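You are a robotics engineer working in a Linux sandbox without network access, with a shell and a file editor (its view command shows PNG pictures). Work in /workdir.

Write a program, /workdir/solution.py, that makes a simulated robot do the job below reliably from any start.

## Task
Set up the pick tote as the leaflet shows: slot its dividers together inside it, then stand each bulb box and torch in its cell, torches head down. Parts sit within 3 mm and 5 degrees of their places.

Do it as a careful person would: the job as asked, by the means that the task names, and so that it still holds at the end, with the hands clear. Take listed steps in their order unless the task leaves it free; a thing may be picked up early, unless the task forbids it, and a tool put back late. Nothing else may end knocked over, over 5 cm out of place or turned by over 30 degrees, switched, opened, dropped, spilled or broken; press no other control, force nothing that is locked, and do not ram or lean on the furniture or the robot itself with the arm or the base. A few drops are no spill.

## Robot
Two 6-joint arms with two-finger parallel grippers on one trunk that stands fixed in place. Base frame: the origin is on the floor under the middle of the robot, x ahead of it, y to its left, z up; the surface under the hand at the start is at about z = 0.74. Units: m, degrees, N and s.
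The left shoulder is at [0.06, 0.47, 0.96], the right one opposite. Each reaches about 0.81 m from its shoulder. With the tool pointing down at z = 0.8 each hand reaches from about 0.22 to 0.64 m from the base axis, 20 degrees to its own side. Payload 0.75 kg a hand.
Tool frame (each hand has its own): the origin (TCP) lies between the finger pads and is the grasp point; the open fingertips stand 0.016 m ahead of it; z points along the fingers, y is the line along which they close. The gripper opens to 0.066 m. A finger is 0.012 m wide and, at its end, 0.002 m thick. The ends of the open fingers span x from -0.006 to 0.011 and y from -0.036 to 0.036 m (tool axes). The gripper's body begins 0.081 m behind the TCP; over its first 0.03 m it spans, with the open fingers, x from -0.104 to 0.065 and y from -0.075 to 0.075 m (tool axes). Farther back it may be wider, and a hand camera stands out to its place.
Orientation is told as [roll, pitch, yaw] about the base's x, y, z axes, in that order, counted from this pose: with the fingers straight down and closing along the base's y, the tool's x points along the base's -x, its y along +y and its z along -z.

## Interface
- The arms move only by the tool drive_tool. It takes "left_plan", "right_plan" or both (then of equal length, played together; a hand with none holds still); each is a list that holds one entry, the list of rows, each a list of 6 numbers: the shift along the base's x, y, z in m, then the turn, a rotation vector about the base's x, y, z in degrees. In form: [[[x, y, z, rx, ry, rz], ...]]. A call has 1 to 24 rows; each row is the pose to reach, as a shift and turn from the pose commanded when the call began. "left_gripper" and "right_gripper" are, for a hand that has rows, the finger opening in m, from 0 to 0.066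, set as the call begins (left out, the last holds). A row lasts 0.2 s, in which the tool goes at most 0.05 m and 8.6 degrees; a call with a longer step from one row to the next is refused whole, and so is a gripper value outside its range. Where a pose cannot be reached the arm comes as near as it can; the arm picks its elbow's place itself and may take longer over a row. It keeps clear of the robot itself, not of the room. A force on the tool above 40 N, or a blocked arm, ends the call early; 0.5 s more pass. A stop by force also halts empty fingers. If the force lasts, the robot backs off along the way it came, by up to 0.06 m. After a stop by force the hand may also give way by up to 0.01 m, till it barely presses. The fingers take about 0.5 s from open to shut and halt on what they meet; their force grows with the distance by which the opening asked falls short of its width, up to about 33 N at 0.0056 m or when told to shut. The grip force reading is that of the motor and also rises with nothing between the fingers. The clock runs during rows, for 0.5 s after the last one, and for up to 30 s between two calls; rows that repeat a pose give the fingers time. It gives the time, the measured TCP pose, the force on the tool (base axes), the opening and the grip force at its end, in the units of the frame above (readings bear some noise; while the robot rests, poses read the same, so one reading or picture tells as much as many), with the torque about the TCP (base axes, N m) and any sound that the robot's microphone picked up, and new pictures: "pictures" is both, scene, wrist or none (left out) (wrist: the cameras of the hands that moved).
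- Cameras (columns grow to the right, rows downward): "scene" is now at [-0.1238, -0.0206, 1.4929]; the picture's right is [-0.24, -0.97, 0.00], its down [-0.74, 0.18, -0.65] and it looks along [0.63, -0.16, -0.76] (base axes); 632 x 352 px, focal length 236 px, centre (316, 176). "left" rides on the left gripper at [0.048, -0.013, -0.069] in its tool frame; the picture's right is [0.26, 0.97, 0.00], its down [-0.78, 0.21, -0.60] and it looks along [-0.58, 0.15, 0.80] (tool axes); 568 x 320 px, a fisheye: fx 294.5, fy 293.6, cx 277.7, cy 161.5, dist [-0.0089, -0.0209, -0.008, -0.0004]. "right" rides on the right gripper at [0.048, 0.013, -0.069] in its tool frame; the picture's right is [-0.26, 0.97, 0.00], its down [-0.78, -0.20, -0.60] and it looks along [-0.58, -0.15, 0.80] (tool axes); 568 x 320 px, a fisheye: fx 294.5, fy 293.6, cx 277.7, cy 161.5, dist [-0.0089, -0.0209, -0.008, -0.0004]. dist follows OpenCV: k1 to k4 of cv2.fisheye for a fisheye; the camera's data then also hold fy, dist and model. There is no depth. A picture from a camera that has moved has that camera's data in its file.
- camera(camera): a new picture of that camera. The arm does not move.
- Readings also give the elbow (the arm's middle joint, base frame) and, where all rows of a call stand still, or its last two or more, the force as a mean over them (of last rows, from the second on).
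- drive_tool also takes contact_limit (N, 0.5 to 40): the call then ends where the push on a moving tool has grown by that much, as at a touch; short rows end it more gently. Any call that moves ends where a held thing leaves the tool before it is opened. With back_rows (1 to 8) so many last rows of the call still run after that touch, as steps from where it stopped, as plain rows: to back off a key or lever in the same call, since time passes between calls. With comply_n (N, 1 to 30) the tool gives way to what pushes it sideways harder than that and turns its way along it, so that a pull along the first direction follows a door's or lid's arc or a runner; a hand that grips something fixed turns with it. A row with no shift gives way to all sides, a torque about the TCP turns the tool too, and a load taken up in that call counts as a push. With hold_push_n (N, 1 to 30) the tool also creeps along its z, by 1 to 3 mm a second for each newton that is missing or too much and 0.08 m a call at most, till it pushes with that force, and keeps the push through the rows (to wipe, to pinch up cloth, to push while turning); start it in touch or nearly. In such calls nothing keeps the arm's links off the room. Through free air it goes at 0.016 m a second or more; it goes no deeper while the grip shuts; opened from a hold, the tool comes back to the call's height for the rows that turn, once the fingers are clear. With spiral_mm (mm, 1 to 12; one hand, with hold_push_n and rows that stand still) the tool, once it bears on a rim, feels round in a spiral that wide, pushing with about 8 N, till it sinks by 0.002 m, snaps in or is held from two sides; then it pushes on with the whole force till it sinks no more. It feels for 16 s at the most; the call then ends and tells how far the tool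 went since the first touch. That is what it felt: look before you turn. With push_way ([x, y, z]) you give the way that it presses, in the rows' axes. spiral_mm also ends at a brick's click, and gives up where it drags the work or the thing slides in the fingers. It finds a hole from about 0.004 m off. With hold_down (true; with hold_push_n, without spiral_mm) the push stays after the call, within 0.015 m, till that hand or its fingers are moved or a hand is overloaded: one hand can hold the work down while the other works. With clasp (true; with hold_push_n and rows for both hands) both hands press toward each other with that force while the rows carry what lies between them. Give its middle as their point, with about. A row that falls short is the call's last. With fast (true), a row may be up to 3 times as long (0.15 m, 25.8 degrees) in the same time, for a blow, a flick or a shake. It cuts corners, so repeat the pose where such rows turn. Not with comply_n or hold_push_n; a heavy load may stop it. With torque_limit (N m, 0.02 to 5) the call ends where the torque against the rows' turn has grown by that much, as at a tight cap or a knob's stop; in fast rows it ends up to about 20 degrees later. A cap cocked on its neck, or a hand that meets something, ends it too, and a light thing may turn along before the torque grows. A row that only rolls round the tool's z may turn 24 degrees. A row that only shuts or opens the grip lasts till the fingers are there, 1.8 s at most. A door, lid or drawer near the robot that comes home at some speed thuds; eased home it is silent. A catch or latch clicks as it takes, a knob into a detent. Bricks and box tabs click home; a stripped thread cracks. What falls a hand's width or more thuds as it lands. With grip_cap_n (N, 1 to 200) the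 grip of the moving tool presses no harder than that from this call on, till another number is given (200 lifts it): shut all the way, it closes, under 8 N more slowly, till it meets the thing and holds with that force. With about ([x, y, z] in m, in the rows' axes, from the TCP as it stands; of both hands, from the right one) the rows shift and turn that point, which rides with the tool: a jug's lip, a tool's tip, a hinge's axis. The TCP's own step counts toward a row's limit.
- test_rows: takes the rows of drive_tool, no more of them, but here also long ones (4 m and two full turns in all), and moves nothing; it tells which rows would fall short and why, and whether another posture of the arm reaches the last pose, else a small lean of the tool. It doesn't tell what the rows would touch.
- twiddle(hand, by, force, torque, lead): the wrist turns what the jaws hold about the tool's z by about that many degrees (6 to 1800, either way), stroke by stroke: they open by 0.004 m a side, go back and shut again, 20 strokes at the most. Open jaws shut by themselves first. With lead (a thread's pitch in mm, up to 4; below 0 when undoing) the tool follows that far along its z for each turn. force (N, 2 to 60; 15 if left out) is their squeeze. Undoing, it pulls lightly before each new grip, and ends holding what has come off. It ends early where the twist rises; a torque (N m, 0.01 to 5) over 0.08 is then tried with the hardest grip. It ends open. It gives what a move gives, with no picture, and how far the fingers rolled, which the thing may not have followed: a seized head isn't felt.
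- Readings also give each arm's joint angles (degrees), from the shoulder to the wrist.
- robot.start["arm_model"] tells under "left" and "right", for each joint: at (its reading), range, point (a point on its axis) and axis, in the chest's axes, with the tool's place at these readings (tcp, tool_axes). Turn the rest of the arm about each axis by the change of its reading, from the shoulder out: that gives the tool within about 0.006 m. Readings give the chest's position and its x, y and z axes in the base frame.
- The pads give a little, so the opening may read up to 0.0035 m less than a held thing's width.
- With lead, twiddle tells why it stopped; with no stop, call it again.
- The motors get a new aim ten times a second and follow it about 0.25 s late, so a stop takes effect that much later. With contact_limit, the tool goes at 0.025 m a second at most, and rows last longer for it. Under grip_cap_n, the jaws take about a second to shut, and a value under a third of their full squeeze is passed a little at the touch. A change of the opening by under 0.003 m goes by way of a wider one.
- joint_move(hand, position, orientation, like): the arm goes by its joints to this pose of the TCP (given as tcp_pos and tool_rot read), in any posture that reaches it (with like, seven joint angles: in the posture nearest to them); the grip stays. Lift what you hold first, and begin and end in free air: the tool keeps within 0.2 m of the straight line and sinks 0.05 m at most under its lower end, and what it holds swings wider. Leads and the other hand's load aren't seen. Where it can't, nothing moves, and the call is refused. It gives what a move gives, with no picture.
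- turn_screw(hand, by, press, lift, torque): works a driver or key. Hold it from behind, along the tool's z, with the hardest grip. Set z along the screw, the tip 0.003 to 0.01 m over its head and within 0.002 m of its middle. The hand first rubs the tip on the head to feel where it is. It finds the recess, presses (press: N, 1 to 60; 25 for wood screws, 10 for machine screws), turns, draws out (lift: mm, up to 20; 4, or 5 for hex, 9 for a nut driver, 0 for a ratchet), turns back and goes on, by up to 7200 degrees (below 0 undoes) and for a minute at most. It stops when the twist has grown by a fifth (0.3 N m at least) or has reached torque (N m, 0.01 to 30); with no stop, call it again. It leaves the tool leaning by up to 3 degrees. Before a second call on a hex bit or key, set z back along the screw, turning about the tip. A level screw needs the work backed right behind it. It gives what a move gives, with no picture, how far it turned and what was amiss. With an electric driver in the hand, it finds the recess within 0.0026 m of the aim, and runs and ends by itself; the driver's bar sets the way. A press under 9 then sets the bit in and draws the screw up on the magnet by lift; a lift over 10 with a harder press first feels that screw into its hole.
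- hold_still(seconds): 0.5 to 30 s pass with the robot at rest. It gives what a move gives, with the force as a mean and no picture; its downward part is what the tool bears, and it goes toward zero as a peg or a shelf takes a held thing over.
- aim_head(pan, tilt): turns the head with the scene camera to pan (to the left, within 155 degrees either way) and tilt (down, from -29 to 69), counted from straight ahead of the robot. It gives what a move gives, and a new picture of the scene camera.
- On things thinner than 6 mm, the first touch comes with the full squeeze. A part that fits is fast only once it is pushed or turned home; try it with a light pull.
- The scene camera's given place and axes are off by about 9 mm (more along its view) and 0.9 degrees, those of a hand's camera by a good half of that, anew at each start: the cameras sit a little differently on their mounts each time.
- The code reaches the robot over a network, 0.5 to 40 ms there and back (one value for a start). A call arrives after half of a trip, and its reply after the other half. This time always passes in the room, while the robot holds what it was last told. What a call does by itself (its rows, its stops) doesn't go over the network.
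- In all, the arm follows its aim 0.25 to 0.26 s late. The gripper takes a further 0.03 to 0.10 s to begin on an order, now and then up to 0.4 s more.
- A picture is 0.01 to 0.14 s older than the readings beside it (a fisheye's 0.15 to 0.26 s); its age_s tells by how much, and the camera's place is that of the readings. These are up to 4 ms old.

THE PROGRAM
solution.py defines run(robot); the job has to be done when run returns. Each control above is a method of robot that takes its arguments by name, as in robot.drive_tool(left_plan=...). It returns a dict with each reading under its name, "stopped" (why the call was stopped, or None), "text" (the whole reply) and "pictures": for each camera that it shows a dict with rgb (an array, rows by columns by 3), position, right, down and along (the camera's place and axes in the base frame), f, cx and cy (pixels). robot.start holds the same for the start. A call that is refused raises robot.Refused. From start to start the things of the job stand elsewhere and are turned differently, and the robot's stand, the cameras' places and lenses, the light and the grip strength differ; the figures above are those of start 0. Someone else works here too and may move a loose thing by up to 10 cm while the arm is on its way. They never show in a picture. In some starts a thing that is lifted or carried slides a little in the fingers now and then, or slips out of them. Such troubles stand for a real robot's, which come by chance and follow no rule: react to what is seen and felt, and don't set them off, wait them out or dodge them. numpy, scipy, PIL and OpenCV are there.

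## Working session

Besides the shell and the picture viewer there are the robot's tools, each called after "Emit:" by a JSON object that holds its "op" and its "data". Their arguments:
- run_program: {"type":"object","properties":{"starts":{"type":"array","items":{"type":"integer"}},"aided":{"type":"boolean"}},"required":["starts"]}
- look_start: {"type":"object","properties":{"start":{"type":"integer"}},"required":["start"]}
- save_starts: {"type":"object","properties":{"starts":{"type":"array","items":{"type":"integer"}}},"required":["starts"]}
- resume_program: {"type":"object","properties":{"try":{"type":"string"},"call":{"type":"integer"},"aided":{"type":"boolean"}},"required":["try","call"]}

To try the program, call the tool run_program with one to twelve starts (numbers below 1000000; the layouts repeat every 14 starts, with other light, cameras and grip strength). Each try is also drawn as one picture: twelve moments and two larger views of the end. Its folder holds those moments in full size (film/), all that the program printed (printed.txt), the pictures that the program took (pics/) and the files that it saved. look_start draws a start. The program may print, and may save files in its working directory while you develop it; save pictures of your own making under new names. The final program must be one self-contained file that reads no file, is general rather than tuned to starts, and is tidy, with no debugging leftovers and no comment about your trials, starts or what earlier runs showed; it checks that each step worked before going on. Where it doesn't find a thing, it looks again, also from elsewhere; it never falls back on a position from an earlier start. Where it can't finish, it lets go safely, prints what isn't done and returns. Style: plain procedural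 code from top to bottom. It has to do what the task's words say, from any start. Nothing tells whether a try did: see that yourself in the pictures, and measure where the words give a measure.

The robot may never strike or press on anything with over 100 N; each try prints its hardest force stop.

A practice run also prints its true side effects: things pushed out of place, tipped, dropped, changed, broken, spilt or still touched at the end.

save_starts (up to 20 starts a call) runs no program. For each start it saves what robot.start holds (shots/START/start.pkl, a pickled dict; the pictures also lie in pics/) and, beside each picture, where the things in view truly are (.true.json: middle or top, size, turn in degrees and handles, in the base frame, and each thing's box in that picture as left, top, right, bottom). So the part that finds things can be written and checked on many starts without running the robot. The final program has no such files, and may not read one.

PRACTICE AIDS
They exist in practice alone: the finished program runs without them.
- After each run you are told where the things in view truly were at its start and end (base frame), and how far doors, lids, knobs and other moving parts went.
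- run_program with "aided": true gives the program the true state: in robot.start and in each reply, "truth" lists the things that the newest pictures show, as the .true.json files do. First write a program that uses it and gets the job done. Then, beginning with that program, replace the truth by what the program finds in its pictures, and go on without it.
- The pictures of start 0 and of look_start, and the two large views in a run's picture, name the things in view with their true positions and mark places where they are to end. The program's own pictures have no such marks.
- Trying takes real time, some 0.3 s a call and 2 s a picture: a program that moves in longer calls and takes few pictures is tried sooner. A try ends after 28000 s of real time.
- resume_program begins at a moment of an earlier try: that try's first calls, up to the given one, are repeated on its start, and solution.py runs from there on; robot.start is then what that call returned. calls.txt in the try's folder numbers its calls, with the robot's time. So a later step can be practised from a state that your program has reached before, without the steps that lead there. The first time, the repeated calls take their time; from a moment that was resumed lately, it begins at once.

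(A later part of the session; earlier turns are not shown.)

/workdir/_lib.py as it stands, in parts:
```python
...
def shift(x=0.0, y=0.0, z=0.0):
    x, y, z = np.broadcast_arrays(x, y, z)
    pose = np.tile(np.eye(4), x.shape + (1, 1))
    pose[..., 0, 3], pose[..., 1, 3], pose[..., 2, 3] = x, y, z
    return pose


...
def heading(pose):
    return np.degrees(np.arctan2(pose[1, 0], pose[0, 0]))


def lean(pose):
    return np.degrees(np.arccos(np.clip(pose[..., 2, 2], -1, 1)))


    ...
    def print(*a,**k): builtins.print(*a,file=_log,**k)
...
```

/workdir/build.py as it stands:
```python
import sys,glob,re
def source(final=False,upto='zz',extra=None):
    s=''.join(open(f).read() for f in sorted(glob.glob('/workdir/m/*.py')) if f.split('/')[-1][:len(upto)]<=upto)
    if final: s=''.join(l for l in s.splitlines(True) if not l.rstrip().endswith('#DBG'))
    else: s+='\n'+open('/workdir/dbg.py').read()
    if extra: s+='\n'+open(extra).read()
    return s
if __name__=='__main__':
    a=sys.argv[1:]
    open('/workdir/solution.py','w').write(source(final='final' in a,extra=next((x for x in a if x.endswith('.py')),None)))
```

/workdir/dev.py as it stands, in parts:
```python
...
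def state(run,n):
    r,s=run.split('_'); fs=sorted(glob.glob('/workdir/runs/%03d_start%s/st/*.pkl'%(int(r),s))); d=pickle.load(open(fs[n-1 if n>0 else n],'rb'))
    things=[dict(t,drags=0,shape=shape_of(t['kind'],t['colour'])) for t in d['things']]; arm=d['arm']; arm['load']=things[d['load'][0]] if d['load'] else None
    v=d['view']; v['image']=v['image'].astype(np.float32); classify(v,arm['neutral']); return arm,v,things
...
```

```bash
cd /workdir; cat m/i_plan.py; sed -n 1,110p m/b_shapes.py
```

```text
# ---------------------------------------------------------------- planning grips

def grip_poses(alongs, heights, angles, short_by=0.0):
    """Tool poses in a thing's frame. The fingers close along its x and are tilted about that line."""
    y, z, angle = np.array(list(itertools.product(alongs, heights, angles)), float).T
    return shift(0, y, z) @ spin("x", angle) @ spin("z", 90) @ TOOL_DOWN @ shift(*(-PAD - short_by * UP))


FROM_ABOVE = range(-72, 73, 12)
SIDEWAYS = [side * angle for side in (-1, 1) for angle in (78, 90, 102, 114, 126, 138, 150)]
GRIPS = dict(box=np.vstack([grip_poses([0], (0.083, 0.072, 0.06), FROM_ABOVE), grip_poses([0], (0.07, 0.047), SIDEWAYS),
                            grip_poses([0], (0.083, 0.047, 0.018), SIDEWAYS + [-54, -42, -30, 30, 42, 54], 0.009)]),
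             torch=np.vstack([grip_poses([0], (0.092, 0.08, 0.066), FROM_ABOVE), grip_poses([0], (0.085, 0.07, 0.054), SIDEWAYS),
                              grip_poses([0], (0.054,), SIDEWAYS + [-66, -54, -42, 42, 54, 66], 0.004)]),
             long=grip_poses((-0.018, 0.018), [0.041], range(-48, 49, 8)),
             short=grip_poses((-0.03, -0.022, 0.022, 0.03), [0.041], range(-48, 49, 8)))
TURNS = dict(box=np.arange(0, 360, 90), torch=np.arange(0, 360, 15), long=np.array([0, 180]), short=np.array([0, 180]))
FINGER_PLAY = (0.02, 0.013, 0.007)
BACK_OFF = 0.06
REGRIP_COST, HOPELESS = 1.8, 20
DRAG_OPENING, DRAG_DEPTH = 0.02, 0.009


def tool_costs(arm, room, thickness, tools):
    """How awkward each tool pose is for gripping or letting go; infinite where it is out of reach or blocked."""
    stages = np.stack([tools, tools @ shift(z=-BACK_OFF), shift(z=BACK_OFF) @ tools])
    joints = joints_for(arm["hand"], stages, arm["calibration"])
    spare, swing = joint_room(joints).min(0), np.abs(joints - joints[0]).max((0, 2))
    costs = np.full(len(tools), np.inf)
    some = np.nonzero((spare > 0) & (swing < 50))[0]
    stages, joints, tools = stages[:, some], joints[:, some], tools[some]
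    narrow, wide = finger_points(thickness + FINGER_PLAY[2]), finger_points(thickness + FINGER_PLAY[0])
    blocked = touches(room, tools, narrow, 1) | touches(room, tools, HAND_POINTS, 3) | arm_touches(room, arm, joints[0])
    for way in (0.02, 0.04, BACK_OFF):
        blocked |= touches(room, tools @ shift(z=-way), np.vstack([narrow[::2], HAND_TIPS]), 1)
    costs[some] = (np.where(blocked, np.inf, 0) + 0.4 * ((180 - lean(tools)) / 45) ** 2 + 2 * tools[:, 2, 1] ** 2
                   + ramp(spare[some], 16, 0) ** 2 + ramp(swing[some], 20, 50) + 0.8 * ramp(joints[..., 2].min(0), 60, 24) ** 2
                   + 1.0 * touches(room, tools, narrow, 3) + 0.3 * touches(room, tools, wide, 4)
                   + 1.0 * touches(room, tools, HAND_POINTS, 7) + 0.3 * touches(room, tools, HAND_POINTS, 15))
    return costs


def blind_cost(kind, grips):
    """A box that the hand's camera sees only from one end could tilt in the fingers unnoticed."""
    eye = carried(grips, camera_mount("right", NOMINAL)[None, :3, 3] * [1, 0, 1])[:, 0]
    return 0.5 * ramp(length(eye[:, :2]), 0.044, 0.03) * (kind == "box")


def grip_costs(arm, room, kind, poses, grips, slant=0.78, skew=0):
    """For each pose of a thing and each grip, the cost with the best of the thing's equal turns, and that turn."""
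    turns = spin("z", TURNS[kind] + skew)
    turned = poses[:, None] @ turns
    upward = turned[..., 2, :3]
    node, turn, grip = np.nonzero((upward @ grips[:, :3, 2].T < -0.17) & (np.abs(upward @ grips[:, :3, 1].T) < slant))
    costs = np.full(turned.shape[:2] + (len(grips),), np.inf)
    if len(node):
        costs[node, turn, grip] = tool_costs(arm, room, THICKNESS[kind] + abs(skew) / 3000, turned[node, turn] @ grips[grip])
    return costs.min(1) + blind_cost(kind, grips) + abs(skew) / 9, turns[costs.argmin(1)]


def resting_spots(thing, things, room):
    """Free, level places where a thing can be put down between two grips."""
    board = of_kind(things, "board")
    if thing["kind"] in DIVIDERS:
        stands = [board[0]["pose"] @ shift(x, y) for kind, x, y in STANDS if "long" == kind or thing["kind"] == kind]
        return np.reshape([pose for pose in stands if not inside(things, carried(pose, 0.035 * UP[None]), -0.01)[0]], (-1, 4, 4))
    ground, centres = height_map(board), np.mgrid[0.27:0.66:0.02, -0.56:0.57:0.02].reshape(2, -1).T
    centres = centres[np.argsort(length((centres - board[0]["pose"][:2, 3] * [0.8, 0]) * [1, 0.6]))]
    postures = [(0, 0, roll) for roll in ((0, 22, 45, 68) if thing["kind"] == "box" else (0,))]
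    postures += [(turn, 90 if thing["kind"] == "box" else 94, turn + 90) for turn in range(0, 360, 30)]
    spots = []
    for posture in postures:
        poses = lying_poses(thing, ground, np.array([(x, y, 0, *posture) for x, y in centres]))
        footprint = carried(poses, np.vstack([thing["shape"]["corners"] * [1.35, 1.35, 1.05], thing["shape"]["points"][::6]])) * [1, 1, 0]
        free = depth_under(room, footprint, 18).max(1) - 0.018 - depth_under(ground, footprint, 0).min(1) < 0.002
        for _ in range(22):
            if free.any():
                spots.append(poses[free.argmax()])
                free &= length(centres - centres[free.argmax()]) > 0.075
    return np.reshape(spots, (-1, 4, 4))


def stopovers(arms, things, thing):
    """Resting spots for this kind of thing, and the cost of each for each arm and grip."""
    room = height_map(things)
    spots = resting_spots(thing, things, room)
    table = np.stack([grip_costs(arm, room, thing["kind"], spots, GRIPS[thing["kind"]], 0.1)[0] for arm in arms], 1)
    return spots, table + 0.3 * (lean(spots) > 45)[:, None, None]


def plan_moves(arms, things, thing, spots, table, aside=False):
    """A plan for each place that is open to the thing: the poses on the way with the cost left from each, and the first grip.

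    With aside, the plans only lead to a resting spot.
    """
    kind, room = thing["kind"], height_map(without(things, thing))
    skews = (0, -11, 11, -22, 22) if kind == "box" else (0,)
    picks = [[grip_costs(arm, room, kind, thing["pose"][None], GRIPS[kind], skew=skew) for arm in arms] for skew in skews]
    pick_costs = np.array([[costs[0] for costs, _ in row] for row in picks]) + thing["grudge"]
    plans = []
    for goal in goal_poses(things, thing):
        direct = onward = 1.5 * np.array([grip_costs(arm, room, kind, goal[None], GRIPS[kind])[0][0] for arm in arms])
        for _ in range(3):
            values = np.minimum(REGRIP_COST + (table + onward).min((1, 2)), 30)
            detour = (table + values[:, None, None]).min(0, initial=np.inf)
            onward = np.minimum(direct, detour)
        total = pick_costs + (detour if aside else onward)
        skew, hand, grip = np.unravel_index(total.argmin(), total.shape)
        plans.append(dict(thing=thing, cost=total.min(), arm=arms[hand], grip=picks[skew][hand][1][0, grip] @ GRIPS[kind][grip],
                          choice=(hand, grip), poses=np.vstack([goal[None], spots]), values=np.r_[np.inf if aside else 0, values],
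                          way=None))
    return plans


def plan_put(arm, things, plan):
    """The pose on the way in which the held thing is best put down, and whether that is its place; None if there is none."""
    thing, poses = arm["load"], plan["poses"]
    costs, turns = grip_costs(arm, height_map(without(things, thing)), thing["kind"], poses, inverse(arm["in_hand"])[None])
    total = costs[:, 0] * np.where(plan["values"] == 0, 1.5, 1) + 0.3 * (lean(poses) > 45) + plan["values"]
    best = total.argmin()
    return (poses[best] @ turns[best, 0], best == 0, best) if np.isfinite(total[best]) else None


def goal_poses(things, thing):
    """The places in the tote where this thing belongs and that aren't taken by another."""
    floor = of_kind(things, "tote")[0]["pose"] @ shift(z=FLOOR_Z - BOARD_Z)
    places = dict(long=[floor], short=[floor @ shift(y=y) @ spin("z", 90) for y in (PITCH, 0, -PITCH)])
    for kind, x, colours in ROWS:
        places[kind] = [floor @ shift(x, (1.5 - k) * PITCH) for k, colour in enumerate(colours) if colour == thing["colour"]]
    taken = [other["pose"][:3, 3] for other in of_kind(without(things, thing), thing["kind"]) if other["placed"]]
    return [goal for goal in places[thing["kind"]] if all(length(goal[:3, 3] - point) > 0.02 for point in taken)]


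def plan_clearing(arms, things, plan, ways):
    """A plan that sets aside a neighbour which is in the way of another plan; None if there is none."""
    thing = plan["thing"]
    for other in of_kind(without(things, thing), *ITEMS):
        if not other["placed"] and length(middle(other) - middle(thing)) < 0.2:
            rest = without(things, other)
            freed = min(p["cost"] for p in plan_moves(arms, rest, thing, *ways))
            if freed < min(plan["cost"] - 1.8, HOPELESS) or plan["cost"] > HOPELESS and plan_drag(arms, rest, thing, ways):
                clearing = plan_moves(arms, things, other, *stopovers(arms, things, other), aside=True)[0]
                if clearing["cost"] < HOPELESS:
                    return clearing
    return None


def plan_drag(arms, things, thing, ways):
    """A plan that draws a lying thing, under the fingertips, toward where it can be gripped; None if there is none."""
    if lean(thing["pose"]) < 60 or thing["drags"] >= 5:
        return None
    others = without(things, thing)
    room, top, points = height_map(others), height_map([thing]), carried(thing["pose"], thing["shape"]["points"])
    allowed = np.maximum(depth_under(room, points, 4), 0.004) + 0.003
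    yaw, tilt = np.array(list(itertools.product(range(0, 360, 12), (15, 25, 35, 43, 51, -15, -25, -35, -43, -51)))).T
    slanted = spin("z", yaw) @ spin("y", tilt) @ TOOL_DOWN @ shift(-PAD[0], 0, -FINGER[0, 0])
    plans = []
    for reach, turn in itertools.product((0.05, 0.1, 0.15, 0.2), range(0, 360, 15)):
        way = spin("z", turn)[:3, 0] * reach
        gains = [length(middle(thing) - SHOULDER[hand]) - length(middle(thing) + way - SHOULDER[hand]) for hand in HANDS]
        if max(gains) < 0.025 or (depth_under(room, points + np.linspace(0, way, 20)[:, None], 4) > allowed).any():
            continue
        onward = min(p["cost"] for p in plan_moves(arms, others, dict(thing, pose=shift(*way) @ thing["pose"]), *ways))
        tools = shift(*(middle(thing) - 0.01 * unit(way) * (thing["kind"] == "box"))) @ slanted
        tools = shift(z=depth_under(top, carried(tools, finger_points(DRAG_OPENING)), 0).max(1)) @ tools
        for arm, gain in zip(arms, gains):
            costs = sum(tool_costs(arm, room, DRAG_OPENING - FINGER_PLAY[0], shift(*step) @ tools) for step in (0 * way, way))
            plans.append(dict(thing=thing, arm=arm, grip=inverse(thing["pose"]) @ tools[costs.argmin()], way=way,
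                              cost=costs.min() + min(onward, 10) + 12 * (reach - gain) + 100 * (gain < 0.025)))
    return min((plan for plan in plans if plan["cost"] < HOPELESS), key=lambda plan: plan["cost"], default=None)


def next_move(arms, things, waiting):
    """Shares out the places among alike things at the least cost, and returns the plan for the most awkward thing, or None."""
    options, ways = [], stopovers(arms, things, waiting[0])
    for colour in sorted({thing["colour"] for thing in waiting}):
        plans = [plan_moves(arms, things, thing, *ways) for thing in waiting if thing["colour"] == colour]
        shares = itertools.permutations(range(len(plans[0])), len(plans))
        share = min(shares, key=lambda share: sum(min(row[k]["cost"], 50) for row, k in zip(plans, share)))
        options += [row[k] for row, k in zip(plans, share)]
    for plan in sorted(options, key=lambda plan: -plan["cost"]):
        first = plan["cost"] > HOPELESS and plan_drag(arms, things, plan["thing"], ways)
        first = first or plan["cost"] > 3 and plan_clearing(arms, things, plan, ways)
        if first or plan["cost"] < HOPELESS:
            return first or plan
    return None


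# ---------------------------------------------------------------- shapes, each a set of convex parts

COLOURS = dict(tote=(62, 64, 74), board=(135, 140, 138), wood=(150, 95, 22), white=(205, 205, 200),
               yellow=(200, 165, 50), black=(42, 42, 44), blue=(45, 90, 175), orange=(200, 95, 45),
               purple=(90, 45, 150), red=(125, 18, 20), green=(20, 85, 32), handle=(70, 115, 175), tape=(185, 125, 55),
               paper=(215, 215, 210), red_sheen=(135, 60, 60), green_sheen=(55, 100, 62))
TINT = {name: k for k, name in enumerate(COLOURS)}
PALETTE = np.array(list(COLOURS.values()), float)

TABLE_Z, BOARD_Z, FLOOR_Z, RIM_Z = 0.74, 0.749, 0.753, 0.805
BOARD_HALF = np.array([0.145, 0.4])
PITCH = 0.057
STANDS = [("long", -0.1, 0.0), ("short", -0.06, 0.205), ("short", 0.015, 0.205), ("short", 0.09, 0.205)]
TOTE_AHEAD = 0.025
DIVIDERS, ITEMS = ("long", "short"), ("box", "torch")
HEIGHT = dict(box=0.095, torch=0.113, long=0.05, short=0.05)
THICKNESS = dict(box=0.042, torch=0.025, long=0.003, short=0.003)


def block(x0, x1, y0, y1, z0, z1, colour):
    return np.array(list(itertools.product((x0, x1), (y0, y1), (z0, z1))), float), colour


def drum(z0, r0, z1, r1, colour, x=0.0, y=0.0):
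    angles = np.radians(np.arange(0, 360, 15))
    return np.array([(x + r * np.cos(a), y + r * np.sin(a), z) for a in angles for z, r in ((z0, r0), (z1, r1))]), colour


def card(y0, y1, z0, z1, bevel_z, colour):
    """A piece of a divider, with the two corners at height bevel_z cut off."""
    inward = 0.002 if bevel_z == z0 else -0.002
    other = z0 + z1 - bevel_z
    outline = [(y0, other), (y1, other), (y0, bevel_z + inward), (y1, bevel_z + inward),
               (y0 + 0.002, bevel_z), (y1 - 0.002, bevel_z)]
    return np.array([(x, y, z) for x in (-0.0015, 0.0015) for y, z in outline]), colour


def make_shape(parts, patches=200):
    """Planes for ray casting, short pieces of the edges, and patches that cover the surface."""
    planes, edges, triangles = [], [], []
    for k, (corners, colour) in enumerate(parts):
        hull = ConvexHull(corners)
        faces, face = np.unique(hull.equations.round(7), axis=0, return_inverse=True)
        planes.append(faces)
        for i, triangle in enumerate(hull.simplices):
            triangles.append(np.r_[corners[triangle].ravel(), hull.equations[i, :3], TINT[colour]])
            for j, other in enumerate(hull.neighbors[i]):
                a, b = corners[np.delete(triangle, j)]
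                count = int(length(b - a) / 0.015) + 1 if face[i] < face[other] else 0
                edges += [np.r_[a + (b - a) * n / count, (b - a) / count, faces[face[i], :3], faces[face[other], :3]]
                          for n in range(count)]
    most = max(len(p) for p in planes)
    planes = np.stack([np.resize(p, (most, 4)) for p in planes], 1)
    triangles = np.array(triangles)
    a, b, c = triangles[:, 0:3], triangles[:, 3:6], triangles[:, 6:9]
    area = length(np.cross(b - a, c - a)) / 2
    pick = np.searchsorted(np.cumsum(area), (np.arange(patches) + 0.5) / patches * area.sum())
    u, v = np.sqrt(np.arange(patches) * 0.7549 % 1)[:, None], (np.arange(patches) * 0.5698 % 1)[:, None]
    points, normals = (1 - u) * a[pick] + u * (1 - v) * b[pick] + u * v * c[pick], triangles[pick, 9:12]
    outside = (planes[..., :3] @ (points + 2e-4 * normals).T + planes[..., 3:]).max(0).min(0) > 0
    corners = np.vstack([p[0] for p in parts])
    bounds = np.c_[np.vstack([np.eye(3), -np.eye(3)]), np.r_[-corners.max(0), corners.min(0)]]
    return dict(planes=planes.astype(np.float32), bounds=bounds[:, None].astype(np.float32), corners=corners,
                parts=[p[0] for p in parts], tints=np.array([TINT[p[1]] for p in parts]),
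                edges=np.reshape(edges, (-1, 4, 3)), points=points[outside], normals=normals[outside],
                point_tints=triangles[pick, 12].astype(int)[outside], patch=area.sum() / patches)


def only_patches(shape, keep):
    return dict(shape, **{key: shape[key][keep] for key in ("points", "normals", "point_tints")})


def tote_shape():
    x, y, wall, rim = 0.0557, 0.1128, 0.0027, RIM_Z - BOARD_Z
    parts = [block(-x, x, -y, y, 0, FLOOR_Z - BOARD_Z, "tote"), block(-0.0684, -0.0587, -0.045, 0.045, 0.018, rim, "white")]
    for s in (-1, 1):
        parts += [block(s * x, s * (x + wall), -y - wall, y + wall, 0, rim, "tote"),
                  block(-x, x, s * y, s * (y + wall), 0, rim, "tote"),
                  block(s * (x + wall), s * 0.0634, -0.1242, 0.1242, 0.05, 0.0552, "tote"),
                  block(-x - wall, x + wall, s * (y + wall), s * 0.1242, 0.05, 0.0552, "tote")]
        for r in (-0.0019, 0.0019):
            parts.append(block(r, 2.5 * r, s * y, s * (y - 0.004), 0, 0.051, "tote"))
            parts += [block(s * x, s * (x - 0.004), k + r, k + 2.5 * r, 0, 0.051, "tote") for k in (-PITCH, 0, PITCH)]
    return make_shape(parts, 700)


TOTE_FLOOR = make_shape([block(-0.0557, 0.0557, -0.1128, 0.1128, 0, FLOOR_Z - BOARD_Z, "tote")])


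def board_shape():
    parts = [block(-BOARD_HALF[0], BOARD_HALF[0], -BOARD_HALF[1], BOARD_HALF[1], TABLE_Z - BOARD_Z, 0, "board")]
    parts += [block(x + s * 0.002, x + s * 0.006, y - 0.025, y + 0.025, 0, 0.013, "black")
              for _, x, y in STANDS for s in (-1, 1)]
    return make_shape(parts, 900)


def table_shape():
    """The table's top, with patches only on the strip round the board."""
    shape = make_shape([block(-0.25, 0.55, -1.0, 1.0, -0.04, TABLE_Z - BOARD_Z, "wood")], 5000)
    return only_patches(shape, (np.abs(shape["points"][:, :2]) < BOARD_HALF + 0.045).all(1))


def long_shape():
    ends = [-0.1115] + [k + s for k in (-PITCH, 0, PITCH) for s in (-0.002, 0.002)] + [0.1115]
    return make_shape([card(ends[0], ends[-1], 0, 0.0245, 0, "yellow")]
                      + [card(a, b, 0.0245, 0.05, 0.05, "yellow") for a, b in zip(ends[::2], ends[1::2])], 240)
```

```bash
cd /workdir; sed -n 110,208p m/b_shapes.py; grep -n "def anchor" -A32 m/g_survey.py; grep -n "def raw_view" -B2 -A22 m/g_survey.py
```

```text
def short_shape():
    return make_shape([card(-0.055, 0.055, 0.0255, 0.05, 0.05, "white"), card(-0.055, -0.002, 0, 0.0255, 0, "white"),
                       card(0.002, 0.055, 0, 0.0255, 0, "white")], 100)


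def box_shape(colour):
    """A bulb box, with no patches where the bulb is printed on it."""
    layers = ((0, 2e-5, colour), (2e-5, 0.021, "white"), (0.021, 0.095, colour))
    parts = [block(-0.021, 0.021, -0.021, 0.021, *layer) for layer in layers]
    shape = make_shape(parts + [drum(0.094, 0.0088, 0.0951, 0.0088, "white")], 280)
    across, z = np.abs(shape["points"][:, :2]), shape["points"][:, 2]
    return only_patches(shape, (np.hypot(across.min(1), 0.7 * (z - 0.063)) > 0.011) & ((z < 0.094) | (length(across) > 0.009)))


def torch_shape(colour):
    """A torch on its head. The straight parts of its shiny body mirror what is round them."""
    sheen = colour + "_sheen"
    return make_shape([drum(0, 0.0205, 0.008, 0.0205, "black"), drum(0.008, 0.02, 0.0285, 0.02, sheen),
                       drum(0.0285, 0.02, 0.0424, 0.0133, colour), drum(0.0424, 0.0133, 0.1, 0.0133, sheen),
                       drum(0.1, 0.0139, 0.11, 0.0136, "black"), drum(0.11, 0.0069, 0.113, 0.0065, "black")], 280)


def leaflet_shape():
    """The leaning card, with the room under it counted as solid."""
    wedge = np.array([(x, y, z) for x, z in ((0, 0), (0.135, 0.265)) for y in (-0.21, 0.21)] + [(0.135, -0.15, 0), (0.135, 0.15, 0)])
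    shape = make_shape([(wedge, "paper")], 900)
    edges = shape["edges"]
    return dict(only_patches(shape, shape["normals"][:, 2] > 0.4), edges=edges[edges[:, 2:, 2].max(1) > 0.4])


def tape_gun_shape():
    return make_shape([drum(0, 0.055, 0.056, 0.055, "tape"), drum(0.056, 0.037, 0.06, 0.037, "handle"),
                       block(-0.187, -0.061, -0.041, -0.017, 0.008, 0.046, "handle"),
                       drum(0, 0.011, 0.056, 0.011, "black", 0.105, -0.057)], 400)


def feeder_shape():
    return make_shape([block(-0.06, 0.06, -0.06, 0.06, 0, 0.073, "black"), block(-0.075, 0.04, -0.038, 0.038, 0.073, 0.076, "white")])


# Cross sections of a finger: z in the tool frame, its extent along x, and its extent outward from the opening.
FINGER = np.array([(0.0158, -0.0014, 0.0084, 0.0, 0.0019), (-0.015, -0.0123, 0.0146, 0.003, 0.0153),
                   (-0.03, -0.0176, 0.019, 0.0044, 0.022), (-0.05, -0.025, 0.026, 0.006, 0.03),
                   (-0.078, -0.028, 0.028, 0.008, 0.035)])


def finger_parts(opening, sections=FINGER):
    return [(np.array([(x, side * (opening / 2 + t), z) for z, *extent in pair for x in extent[:2] for t in extent[2:]]), "black")
            for side in (-1, 1) for pair in zip(sections, sections[1:])]


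def make_thing(kind, shape, pose, colour=None):
    return dict(kind=kind, shape=shape, pose=pose, colour=colour, placed=False, astray=False, grudge=0, drags=0)


def without(things, *left_out):
    return [thing for thing in things if not any(thing is other for other in left_out)]


def of_kind(things, *kinds):
    return [thing for thing in things if thing["kind"] in kinds]


def inside(things, points, depth):
    """Which points lie at least that deep within one of the things; a negative depth counts what is near them too."""
    within = np.zeros(len(points), bool)
    for thing in things:
        planes = thing["shape"]["planes"] @ inverse(thing["pose"])
        within |= (planes[..., :3] @ points.T + planes[..., 3:]).max(0).min(0) < -depth
    return within


def entries(planes, origin, rays):
    """How far along each ray it enters each convex part; 9 where it misses."""
    slope = planes[..., :3] @ rays.T
    reach = (planes[..., :3] @ origin + planes[..., 3])[..., None] / -np.where(slope == 0, np.float32(1e-9), slope)
    first = np.where(slope < 0, reach, 0).max(0)
    return np.where(first < np.where(slope < 0, 9, reach).min(0), first, 9)


def cast(things, origin, rays):
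    """What each ray meets first: its distance, its tint, its expected colour and the index of the thing."""
    depth, who = np.full(len(rays), 9.0), np.full(len(rays), -1)
    tint, upward = np.full(len(rays), TINT["tote"]), np.ones(len(rays))
    for k, thing in enumerate(things):
        shape, axes = thing["shape"], thing["pose"][:3, :3]
        start, ways = ((origin - thing["pose"][:3, 3]) @ axes).astype(np.float32), (rays @ axes).astype(np.float32)
        near = np.nonzero(entries(shape["bounds"], start, ways)[0] < depth)[0]
        if len(near):
            reach = entries(shape["planes"], start, ways[near])
            part, reach = reach.argmin(0), reach.min(0)
            hit = reach < depth[near]
            near, part = near[hit], part[hit]
            depth[near], who[near], tint[near] = reach[hit], k, shape["tints"][part]
            planes = shape["planes"][:, part]
            face = ((planes[..., :3] * (start + ways[near] * reach[hit, None])).sum(-1) + planes[..., 3]).argmax(0)
            upward[near] = planes[face, np.arange(len(near)), :3] @ axes[2]
    return depth, tint, PALETTE[tint] * (0.62 + 0.38 * np.maximum(upward, -0.3))[:, None], who
112:def anchor(arm, view, things):
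113-    """Fits a hand camera's view to the kit and, if it fits well, adds it to the arm's calibration."""
114-    doubt = place_view(arm, view)
115-    prior, landmarks = view["pose"], of_kind(without(things, arm["load"]), "board", "tote", "long", "short")
116-    blur = 294 * np.sqrt(np.trace(doubt[3:, 3:]) + np.trace(doubt[:3, :3]) / 0.25 ** 2)
117-    starts = [prior]
118-    if blur > 4:
119-        search_camera(view, of_kind(things, *KIT), doubt)
120-        starts = [shift(y=y) @ view["pose"] for y in (0, -0.003, 0.003)]
121-    fits = []
122-    for start in starts:
123-        view["pose"] = start
124-        fits.append((*fit_edges(view, [view], landmarks, things, doubt, (5, 4, 3, 2, 2) if blur > 4 else (4, 3, 2), prior), view["pose"]))
125-        if fits[-1][0] > 0.85 * fits[-1][1]:
126-            break
127-    agree, expected, weight, view["pose"] = max(fits, key=lambda fit: fit[0] / (fit[1] + 1))
128-    good = agree > (max(150, 0.62 * expected) if blur > 4 else max(30, 0.5 * expected))
129-    print("   anchor", arm["hand"], "blur %.1f" % blur, [f[:2] for f in fits], (offset(view["pose"], prior) * [1e3, 1e3, 1e3, 57, 57, 57]).round(2), good)  #DBG
130-    if not good:
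131-        view["pose"] = prior
132-    elif all(np.abs(joints - view["joints"]).max() > 12 for joints, _, _ in arm["sights"]):
133-        alone = nudge(view["pose"], np.linalg.solve(weight + 1e-3 * inverse(doubt), np.linalg.solve(doubt, offset(view["pose"], prior))))
134-        arm["sights"].append((view["joints"], alone, weight))
135-        calibrate(arm)
136-    return good
137-
138-
139-def viewpoints(arm, things, target, distance):
140-    """Joints from which the hand camera sees the target past the fingers, and the direction in which it looks."""
141-    yaw, pitch, roll = np.array(list(itertools.product(range(0, 360, 20), (-35, -20, -5, 10), (-25, 0, 25)))).T
142-    tools = spin("z", yaw) @ spin("y", pitch) @ spin("x", roll) @ TOOL_DOWN
143-    mount = camera_mount(arm["hand"], arm["calibration"])
144-    sight = mount[:3, :3] @ unit(np.array([0, -0.27, 1]))
96-
97-
98:def raw_view(arm):
99-    """A picture from the hand, once the arm has come to rest."""
100-    take_reply(arm, arm["robot"].hold_still(seconds=0.5))
101-    if arm["robot"].start.get("truth") is not None: reply = arm["robot"].camera(camera=arm["hand"]); return dict(make_view(reply["pictures"][arm["hand"]]), joints=arm["joints"], truth=reply.get("truth"))  #DBG
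102-    return dict(make_view(arm["robot"].camera(camera=arm["hand"])["pictures"][arm["hand"]]), joints=arm["joints"])
103-
104-
105-def place_view(arm, view):
106-    """Puts a hand camera's view where the arm's model has it, and returns the covariance of that pose."""
107-    poses, slopes = camera_slopes(arm["hand"], view["joints"][None], arm["calibration"])
108-    view["pose"] = arm["fix"] @ poses[0]
109-    return slopes[0] @ arm["doubt"] @ slopes[0].T + 1.5 * MODEL_NOISE
110-
111-
112-def anchor(arm, view, things):
113-    """Fits a hand camera's view to the kit and, if it fits well, adds it to the arm's calibration."""
114-    doubt = place_view(arm, view)
115-    prior, landmarks = view["pose"], of_kind(without(things, arm["load"]), "board", "tote", "long", "short")
116-    blur = 294 * np.sqrt(np.trace(doubt[3:, 3:]) + np.trace(doubt[:3, :3]) / 0.25 ** 2)
117-    starts = [prior]
118-    if blur > 4:
119-        search_camera(view, of_kind(things, *KIT), doubt)
120-        starts = [shift(y=y) @ view["pose"] for y in (0, -0.003, 0.003)]
```

```bash
cd /workdir; cat > t24.py <<'E'
from dev import *
run=sys.argv[1]
for n in map(int,sys.argv[2:]):
    arm,v,T=state(run,n)
    print(n,arm['hand'],arm['load'] and arm['load']['kind'])
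    for t in v.get('truth') or []:
        if 'divider' in t['name'] or t['name'].startswith('pick tote') or 'tote' in t['name']: print('   ',{k:t[k] for k in t if k not in('box','size')})
    for t in T:
        if t['kind'] in('tote','long','short','board'): print('     est',t['kind'],(t['pose']@shift(z=0.025))[:3,3].round(4)*1000,round(heading(t['pose']),1),round(lean(t['pose']),1))
E
OMP_NUM_THREADS=1 python3 t24.py 16_23 21 22 23 | cut -c1-230; grep -n "look 18" -A70 runs/016_start23/dbg.txt | cut -c1-170 | grep -v settle
```

```text
21 right short
    {'name': 'long divider', 'centre': [0.418, -0.13, 0.778], 'yaw': -90.0, 'tilt': 0, 'foot_top_z': [0.753, 0.803]}
    {'name': 'short divider', 'centre': [0.333, 0.075, 0.774], 'yaw': -90.0, 'tilt': 0, 'foot_top_z': [0.749, 0.799]}
    {'name': 'short divider', 'centre': [0.419, -0.13, 0.833], 'yaw': 180.0, 'tilt': 1, 'foot_top_z': [0.807, 0.858]}
    {'name': 'short divider', 'centre': [0.293, -0.131, 0.774], 'yaw': -90.0, 'tilt': 0, 'foot_top_z': [0.749, 0.799]}
    {'name': 'pick tote', 'centre': [0.415, -0.13, 0.777], 'yaw': -90.0, 'tilt': 0, 'foot_top_z': [0.749, 0.806]}
    {'name': 'tote kit board', 'centre': [0.393, -0.13, 0.751], 'yaw': -90.0, 'tilt': 0, 'foot_top_z': [0.74, 0.763]}
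    {'name': 'tote leaflet', 'centre': [0.739, -0.196, 0.873], 'yaw': -96.0, 'tilt': 0, 'foot_top_z': [0.74, 1.005]}
     est board [ 388.6 -127.3  774. ] -0.9 0.0
     est tote [ 414.1 -127.3  774. ] -0.8 0.0
     est long [ 414.3 -127.6  778.1] -0.9 0.4
     est short [331.8  78.6 774. ] -0.9 0.0
     est short [ 413.8 -127.3  832.9] -91.1 0.3
     est short [ 288.6 -125.7  774. ] -0.9 0.0
22 right short
    {'name': 'long divider', 'centre': [0.42, -0.129, 0.779], 'yaw': -90.0, 'tilt': 2, 'foot_top_z': [0.754, 0.804]}
    {'name': 'short divider', 'centre': [0.333, 0.075, 0.774], 'yaw': -90.0, 'tilt': 0, 'foot_top_z': [0.749, 0.799]}
    {'name': 'short divider', 'centre': [0.419, -0.13, 0.822], 'yaw': 179.0, 'tilt': 7, 'foot_top_z': [0.79, 0.853]}
    {'name': 'short divider', 'centre': [0.293, -0.131, 0.774], 'yaw': -90.0, 'tilt': 0, 'foot_top_z': [0.749, 0.799]}
    {'name': 'pick tote', 'centre': [0.417, -0.13, 0.779], 'yaw': -90.0, 'tilt': 1, 'foot_top_z': [0.749, 0.809]}
    {'name': 'tote kit board', 'centre': [0.393, -0.13, 0.751], 'yaw': -90.0, 'tilt': 0, 'foot_top_z': [0.74, 0.763]}
    {'name': 'tote leaflet', 'centre': [0.739, -0.196, 0.873], 'yaw': -96.0, 'tilt': 0, 'foot_top_z': [0.74, 1.005]}
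     est board [ 388.6 -127.3  774. ] -0.9 0.0
     est tote [ 414.2 -127.3  774. ] -0.9 0.0
     est long [ 414.3 -127.6  778.1] -0.9 0.4
     est short [331.8  78.6 774. ] -0.9 0.0
     est short [ 413.2 -126.8  818.5] -90.9 0.1
     est short [ 288.6 -125.7  774. ] -0.9 0.0
23 right short
    {'name': 'long divider', 'centre': [0.421, -0.128, 0.778], 'yaw': -90.0, 'tilt': 0, 'foot_top_z': [0.753, 0.803]}
    {'name': 'short divider', 'centre': [0.333, 0.075, 0.774], 'yaw': -90.0, 'tilt': 0, 'foot_top_z': [0.749, 0.799]}
    {'name': 'short divider', 'centre': [0.425, -0.128, 0.808], 'yaw': -180.0, 'tilt': 27, 'foot_top_z': [0.76, 0.855]}
    {'name': 'short divider', 'centre': [0.293, -0.131, 0.774], 'yaw': -90.0, 'tilt': 0, 'foot_top_z': [0.749, 0.799]}
    {'name': 'pick tote', 'centre': [0.418, -0.129, 0.777], 'yaw': -90.0, 'tilt': 0, 'foot_top_z': [0.749, 0.806]}
    {'name': 'tote kit board', 'centre': [0.393, -0.13, 0.751], 'yaw': -90.0, 'tilt': 0, 'foot_top_z': [0.74, 0.763]}
    {'name': 'tote leaflet', 'centre': [0.739, -0.196, 0.873], 'yaw': -96.0, 'tilt': 0, 'foot_top_z': [0.74, 1.005]}
     est board [ 388.6 -127.3  774. ] -0.9 0.0
     est tote [ 414.2 -127.3  774. ] -0.9 0.0
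     est long [ 414.3 -127.6  778.1] -0.9 0.4
     est short [331.8  78.6 774. ] -0.9 0.0
     est short [ 418.1 -126.   793. ] -91.1 1.2
     est short [ 288.6 -125.7  774. ] -0.9 0.0
150:  look 18 right t=255 [ 50.  45.  64.  18.  55. -54.] w 0.0230
151-   anchor right blur 2.7 [(298, 360)] [ 0.2   0.5   0.31 -0.11 -0.1   0.05] True
152-   tote 113/145 [ 0.5  0.4  0.   0.  -0.   0. ]
153-      track white 145/147 [-0.   0.1  0.  -0.   0.   0. ]
154-      track white 145/147 [ 0.   0.3  0.2  0.  -0.   0. ]
157-   gripped 0.002 19.5 [-0.7  1.   0.4  0.1  0.  -0.2]
158-  look 19 right t=267 [ 51.  47.  38.  14.  78. -44.] w 0.0020
159-      track white 11/25 [ 0.  0.  0.  0. -0. -0.]
160-      track white 13/23 [ 0.  -0.5  0.2 -0.8 -0.1 -0. ]
161-      track white 13/22 [ 0.  -0.5  0.2 -0.8 -0.1 -0. ]
162-      track white 10/24 [ 0.2 -0.   0.1 -0.  -0.2 -0.1]
163-      track white 11/23 [ 0.1 -0.1  0.1 -0.1 -0.1 -0. ]
164-      track white 10/24 [ 0.2 -0.   0.1 -0.  -0.2 -0.1]
165-   anchor right blur 2.7 [(158, 164)] [-0.17  0.01  0.02  0.05  0.1  -0.09] True
166-   tote 0/0 [ 0.5  0.4  0.   0.  -0.   0. ]
167-  look 20 right t=273 [ 54.  16.  92. -24.  60.  59.] w 0.0020
168-      track white 78/88 [ 0.1  0.1 -0.1  0.1 -0.1 -0.1]
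169-      track white 84/92 [ 0.7  0.2  0.7  0.3 -0.8 -0.2]
170-      track white 83/92 [ 0.7  0.2  0.7  0.3 -0.8 -0.2]
171-   anchor right blur 2.7 [(334, 357)] [-0.23  0.26 -0.37 -0.01 -0.16 -0.01] True
172-   tote 233/254 [ 0.6  0.4  0.  -0.  -0.   0.1]
174-  look 21 right t=278 [ 54.  24. 101. -31.  45.  69.] w 0.0020
175-      track white 95/101 [ 0.1  0.   0.1  0.  -0.1 -0.1]
176-      track white 95/99 [ 0.8  0.1  0.9  0.1 -1.  -0. ]
177-   anchor right blur 2.7 [(457, 586)] [ 0.08 -0.17  0.07  0.05  0.13  0.11] True
178-   tote 392/521 [ 0.6  0.4 -0.  -0.  -0.   0. ]
179-    steer [ 0.1 -0.1 -1.2 -0.2 -0.  -0.1] 0.5
180-  look 22 right t=281 [ 54.  25. 102. -32.  43.  70.] w 0.0020
181-      track white 54/90 [ 0.1 -0.1  0.2 -0.1 -0.  -0.1]
182-      track white 67/89 [ 1.1 -0.5  1.5 -0.2 -1.4 -0.5]
183-      track white 66/86 [ 1.3 -0.5  1.4 -0.3 -1.7 -0.5]
184-   anchor right blur 2.7 [(182, 579)] [ 0.32 -0.   -1.   -0.02 -0.08  0.01] False
185-   tote 144/512 [ 2.5  0.   0.1 -0.   0.  -0.2]
186-    lowered 0.04 [ 0.7 -0.1  1.9 -0.3 -1.8 -0.5] [-3.6, -0.2, 5.6]
187-  look 23 right t=286 [ 53.  29. 102. -33.  39.  71.] w 0.0020
188-      track white 21/64 [ 0. -0.  0. -0. -0. -0.]
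189-      track white 20/62 [ 0.1 -0.2 -0.1 -0.2 -0.1 -0.2]
190-      track white 20/63 [ 0.  -0.2  0.1 -0.2 -0.  -0.1]
191-      track white 22/62 [ 0.1 -0.2 -0.1 -0.2 -0.1 -0.2]
192-      track white 22/62 [ 0.1 -0.2 -0.1 -0.2 -0.1 -0.2]
193-      track white 22/62 [ 0.1 -0.2 -0.1 -0.2 -0.1 -0.2]
194-   anchor right blur 2.7 [(190, 589)] [-0.79 -0.65 -0.38 -0.09  0.06  0.03] False
195-   tote 212/547 [ 1.4  0.7 -0.  -0.   0.   1. ]
196-    lowered 0.0035 [ 4.9  1.3 11.5  0.3 -1.2 -0.2] [-3.7, -3.6, 16.2]
199-  look 24 right t=291 [ 53.  24. 101. -27.  46.  65.] w 0.0020
200-      track white 34/106 [-0.   0.   0.   0.   0.1  0. ]
201-      track white 43/104 [ 0.1  0.1  0.3  0.3 -0.1 -0.5]
202-      track white 47/101 [ 1.4  0.1  1.6  0.4 -1.5 -0.6]
203-      track white 47/102 [ 1.4  0.1  1.6  0.4 -1.5 -0.6]
204-      track white 49/102 [ 1.4  0.1  1.6  0.4 -1.5 -0.6]
205-      track white 41/104 [ 0.5  0.1  0.   0.3 -0.6 -0.5]
206-   anchor right blur 2.6 [(402, 583)] [-2.17 -0.42  0.29 -0.13  0.2   0.08] True
207-   tote 391/510 [ 0.8  0.3 -0.1 -0.   0.  -0. ]
208-    steer [-2.1 -1.1  0.6 -0.1 -1.1 -0.4] 3.4
211-  look 25 right t=294 [ 53.  25.  99. -26.  47.  63.] w 0.0020
212-      track white 40/102 [ 0.  0. -0.  0. -0. -0.]
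213-      track white 44/101 [ 0.6 -0.   0.2  0.1 -0.9 -0.1]
214-      track white 44/101 [ 0.6 -0.   0.2  0.1 -0.9 -0.1]
215-      track white 41/99 [ 0.2  0.1  0.7  0.2 -0.3 -0.1]
216-      track white 45/100 [ 0.6 -0.   0.2  0.1 -0.9 -0.2]
217-      track white 44/100 [ 0.6 -0.   0.2  0.1 -0.9 -0.1]
218-   anchor right blur 2.6 [(436, 634)] [-0.2  -0.08  0.02 -0.03 -0.08  0.15] True
219-   tote 394/561 [ 0.8  0.4  0.  -0.   0.   0. ]
220-    steer [ 1.4  0.1  0.2 -0.4 -1.1 -0.2] 1.5
```

```bash
cd /workdir; for s in 17 18 20 21 22 24 25 12; do echo "== $s"; grep -E "PLAN|lowered|steer|DONE|STOP|put:|down" runs/016_start$s/dbg.txt | awk '/PLAN/{p=($0~/divider/)} p' | cut -c1-110 | head -48 | awk '/PLAN/{printf "\n%s %s %s | ", $2,$(NF-7),$(NF-3); next} /steer/{s=$0; next} /lowered 0.04/{sub(/ +lowered /,""); printf "%s | ", $0; next} /lowered/{sub(/ +lowered 0.0035/,""); printf "%s | ", $0; next} /down/{next} {printf "%s ", $0}'; echo; done
```

```text
== 17

long right 16 | 0.04 [ 0.2  0.3  0.3  0.1 -0.  -0.1] [-2.0, -1.2, 1.2] |  [-0.2 -0.2  0.1  0.  -0.   0.1] [-1.5, -0.6, 1.6] | DONE None True misfit 0.03 
short left 0 | 0.04 [ 0.5 -0.8  2.6 -0.1 -0.  -0.1] [0.1, -0.2, 1.1] |  [-0.3 -0.   0.7  0.   0.2 -0.1] [1.2, -1.4, 2.1] | DONE None False misfit 9.00 
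short left 32 | 0.04 [-0.1 -1.1  0.7  0.2 -0.4 -0.2] [1.7, -2.1, 2.3] |  [-0.7 -0.4 -0.8 -0.1  0.1 -0.2] [-2.8, 3.1, 2.7] | DONE None True misfit 0.16 
short left 16 | 0.04 [-0.9 -0.5  1.7 -0.3  0.   0.2] [1.2, -1.2, 2.3] |  [ 0.2 -0.4  1.8 -0.3 -0.2  0.2] [0.1, -1.2, 1.8] | DONE None True misfit 0.10 
short right 0 | 0.04 [-0.2 -0.1  0.9  0.   0.   0.2] [-1.1, -1.1, 1.0] |  [0.1 0.2 0.3 0.  0.  0.2] [-0.8, -1.1, 2.0] | DONE None True misfit 0.04 
== 18

long right 16 | 0.04 [-0.2 -1.3 -1.5 -0.3  0.2  0.2] [-0.6, -2.7, 2.7] |  [-0.2 -0.7 -0.8 -0.3  0.3  0.3] [-1.8, -1.1, 1.8] | DONE None True misfit 0.05 
short left 0 | 0.04 [-0.4 -0.5 -0.2  0.2  0.2 -0.1] [0.1, -1.2, 2.0] |  [-0.2  0.8 -1.4  0.5  0.3  0.2] [-1.3, 2.6, 1.6] | DONE None False misfit 9.00 
short left 32 | 0.04 [ 0.1  0.1  0.2  0.   0.1 -0.3] [0.6, -1.2, 2.1] |  [-0.   0.3 -2.1  0.3 -0.1 -0.3] [-2.2, 6.7, 2.6] | DONE None True misfit 0.05 
short left 16 | 0.04 [ 2.  -0.8  6.1 -0.2  0.5  0.6] [1.0, -2.0, 8.1] | 0.04 [ 2.3 -0.6  5.7 -0.5 -0.9 -0. ] [-1.6, 2.0, 5.4] | 0.04 [ 2.1 -0.2  5.  -0.2 -0.7  0.2] [-1.0, 3.4, 5.2] | 0.04 [ 2.2 -0.9  4.8 -0.5 -0.6 -0. ] [1.4, -1.9, 5.8] |   put: it doesn't go in 0.04 [ 0.2 -3.3  4.2 -0.8 -0.   0.2] [-3.0, 1.1, 5.2] |  [ 3.7  9.2  7.5 -1.6  0.7  0.2] [-4.6, 6.6, 12.7] | 0.04 [-0.4 -1.8 -0.3 -0.1 -0.1 -0.1] [0.5, 1.0, 1.7] |  [ 2.  -1.1  5.4 -2.3  0.  -0. ] [-2.6, 1.8, 6.4] | 0.04 [ 0.3 -0.1  0.1 -0.  -0.1  0. ] [0.7, -0.3, 2.6] |  [ 1.9  0.2  3.9 -0.5 -0.   0.3] [-2.2, 2.4, 6.7] | DONE None False misfit 9.00 
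short left 16 | 0.04 [ 0.2 -1.4 10.5  0.4  1.1  0.2] [-1.8, 0.1, 11.5] | 0.04 [ 1.6  0.6  0.5 -0.1 -0.2 -0.2] [0.0, 2.5, 1.1] |  [ 1.5  0.7  1.1 -0.1 -0.4 -0.1] [0.6, 1.8, 1.4] | 
== 20

long right 0 | 0.04 [-0.1 -0.1 -0.2 -0.1  0.   0.2] [0.1, 1.2, 1.4] |  [ 0.7  0.4  1.3 -0.1  0.   0.1] [0.9, 0.7, 1.0] | DONE None True misfit 0.05 
short right 32 | 0.04 [-0.4 -0.6 -1.6  0.1 -0.1 -0.1] [1.2, 0.4, 2.2] |  [-0.8  0.2 -0.8 -0.2  0.   0.1] [0.6, 1.2, 3.0] | DONE None True misfit 0.01 
short right 24 | 0.04 [ 0.5 -0.6  0.3 -0.1  0.1 -0.1] [1.1, 0.7, 1.7] |  [ 0.7 -1.   0.4 -0.3  0.2 -0.3] [2.4, -0.3, 1.6] | DONE None True misfit 0.32 
short right 7 | 0.04 [ 1.2  0.1 -0.3  0.2 -0.5 -0.1] [1.3, 0.4, 2.3] |  [ 1.5 -0.5 -0.7  0.2 -0.6  0. ] [1.7, 1.4, 1.9] | DONE None True misfit 0.08 
== 21

long right 0 | 0.04 [ 0.5 -0.5 -0.5  0.  -0.1 -0.1] [1.4, 1.7, 0.7] |  [ 0.5  0.8  1.   0.1 -0.3  0.2] [1.5, 1.6, 1.9] | DONE None True misfit 0.03 
short left 24 | 0.04 [-0.3  1.4 -1.   0.1  0.1 -0.1] [1.4, -2.4, 2.2] |  [ 0.2  0.8  0.1  0.1  0.1 -0. ] [0.9, -1.1, 2.1] | DONE None False misfit 9.00 
short right 24 | 0.04 [-0.5 -0.7  0.5 -0.1 -1.1 -0.1] [0.8, 0.4, 1.9] |  [ 0.3 -1.4 -1.  -0.1  0.3 -0.3] [-0.6, 0.4, 2.9] | DONE None True misfit 0.28 
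short right 7 | 0.04 [-0.1  0.6 -0.6 -0.1  0.2  0. ] [-0.3, 0.9, 2.3] |  [ 0.5  0.2  1.   0.1 -0.3  0. ] [-0.4, -1.6, 2.3] | DONE None True misfit 0.11 
short right 0 | 0.04 [-0.7  0.1 -0.3 -0.   0.  -0.2] [-1.0, 0.2, 1.3] |  [ 0.3 -0.1  0.3  0.2 -0.3  0.2] [1.2, 0.7, 1.6] | DONE None True misfit 0.18 
== 22

long right 16 | 0.04 [-0.3 -0.7 -0.4 -0.2  0.  -0.1] [1.4, 1.5, 2.0] |  [-0.2  0.4 -1.  -0.1  0.3  0.2] [-0.7, -0.7, 2.9] | DONE None True misfit 0.04 
short left 0 | 0.04 [-0.4  0.8 -0.6  0.1  0.1 -0.1] [-1.0, 2.2, 2.8] |  [-0.  -1.   1.2 -0.1  0.1 -0. ] [0.7, -0.8, 1.3] | DONE None False misfit 9.00 
short left 32 | 0.04 [-0.1 -0.9  7.2  0.5  0.6 -0.3] [-3.3, 4.1, 6.6] | 0.04 [ 0.1 -1.4  8.4 -0.2 -0.4 -0.2] [-3.5, 4.7, 8.4] | 0.04 [-0.4  0.  -0.3 -0.1 -0.1 -0.1] [-1.1, 2.5, 1.9] |  [-0.9 -0.3 -1.4 -0.1 -0.1 -0.4] [-3.9, 7.5, 1.5] | DONE None True misfit 0.10 
short left 16 | 0.04 [-0.4 -0.   1.9  0.1 -0.1  0.3] [0.1, 0.4, 3.0] |  [-0.5 -0.1  2.6  0.  -0.1  0.1] [-1.2, -1.4, 2.0] | DONE None True misfit 0.03 
short right 0 | 0.04 [-0.6 -0.3 -0.8  0.1  0.1 -0. ] [-1.2, -0.9, 1.0] |  [0.2 0.2 0.9 0.1 0.1 0.1] [1.0, 1.2, 1.4] | DONE None True misfit 0.06 
== 24

long left 16 | 0.04 [-0.1  0.  -0.2 -0.2 -0.  -0.3] [1.5, -1.3, 1.8] |  [-0.3  0.1  0.1  0.1  0.1 -0.3] [2.0, -1.4, 1.0] | DONE None True misfit 0.07 
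short left 32 | 0.04 [-0.3  0.5 -0.2  0.2 -0.  -0. ] [-1.9, 2.2, 1.3] |  [-0.2  0.2  0.7  0.2 -0.  -0.3] [-2.0, 4.2, 1.9] | DONE None True misfit 0.12 
short left 16 | 0.04 [-0.1 -0.1  0.1 -0.2  0.1 -0.1] [1.1, -2.0, 1.8] |  [-0.3  0.3  0.8 -0.3  0.1 -0.1] [1.7, -1.3, 2.5] | DONE None True misfit 0.02 
short left 0 | 0.04 [-0.3  0.5  0.1 -0.1 -0.2  0.1] [1.4, -1.6, 2.1] |  [-0.2  0.4  0.7 -0.2 -0.3  0. ] [1.0, -1.0, 1.5] | DONE None True misfit 0.01 
== 25

long right 0 | 0.04 [-0.3  0.7 -1.3 -0.   0.   0.2] [-0.4, -0.2, 1.3] |  [ 0.1  0.5  0.8  0.1  0.  -0.1] [0.4, 0.8, 2.5] | DONE None True misfit 0.31 
short right 32 | 0.04 [-0.7 -0.8 -0.1  0.  -0.   0.1] [1.2, 1.7, 2.0] |  [-0.5 -1.  -0.8  0.  -0.   0.1] [-0.1, 1.7, 1.2] | DONE None True misfit 0.24 
short left 16 | 0.04 [-0.1 -0.1 -0.4  0.2  0.1 -0.1] [0.9, -1.2, 3.4] |  [-0.6  0.5 -0.4 -0.   0.2 -0. ] [-0.6, 1.2, 2.4] | DONE None True misfit 0.01 
short left 0 | 0.04 [ 0.4  0.1  0.9 -0.2 -0.3  0.2] [1.2, -1.0, 2.3] |  [ 0.1  0.2  1.8 -0.1 -0.4  0.3] [0.3, -1.5, 2.3] | DONE None True misfit 0.01 
== 12

long left 16 | 0.04 [-0.4  0.1 -0.6  0.   0.1 -0.1] [-1.0, 2.2, 1.5] |  [-0.2  0.1 -0.9 -0.2  0.1 -0.1] [1.7, -0.9, 2.2] | DONE None True misfit 0.06 
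short left 32 | 0.04 [-0.2 -1.   0.9 -0.   0.   0. ] [0.9, -0.8, 2.6] |  [-1.  -0.5 -0.3  0.2  0.1 -0.3] [-1.5, 0.9, 1.9] | DONE None True misfit 0.11 
short left 7 | 0.04 [ 0.6 -0.1  1.   0.  -0.3  0.1] [-2.6, 1.3, 1.5] |  [ 0.7 -0.4  1.2 -0.  -0.4 -0. ] [-0.6, 0.6, 1.9] | DONE None True misfit 0.03 
short left 0 | 0.04 [ 0.   0.1 -0.4  0.  -0.   0.1] [0.9, -0.3, 2.1] |  [ 0.2  0.   0.6 -0.  -0.1  0.1] [0.6, -0.3, 2.1] | DONE None True misfit 0.03 
```

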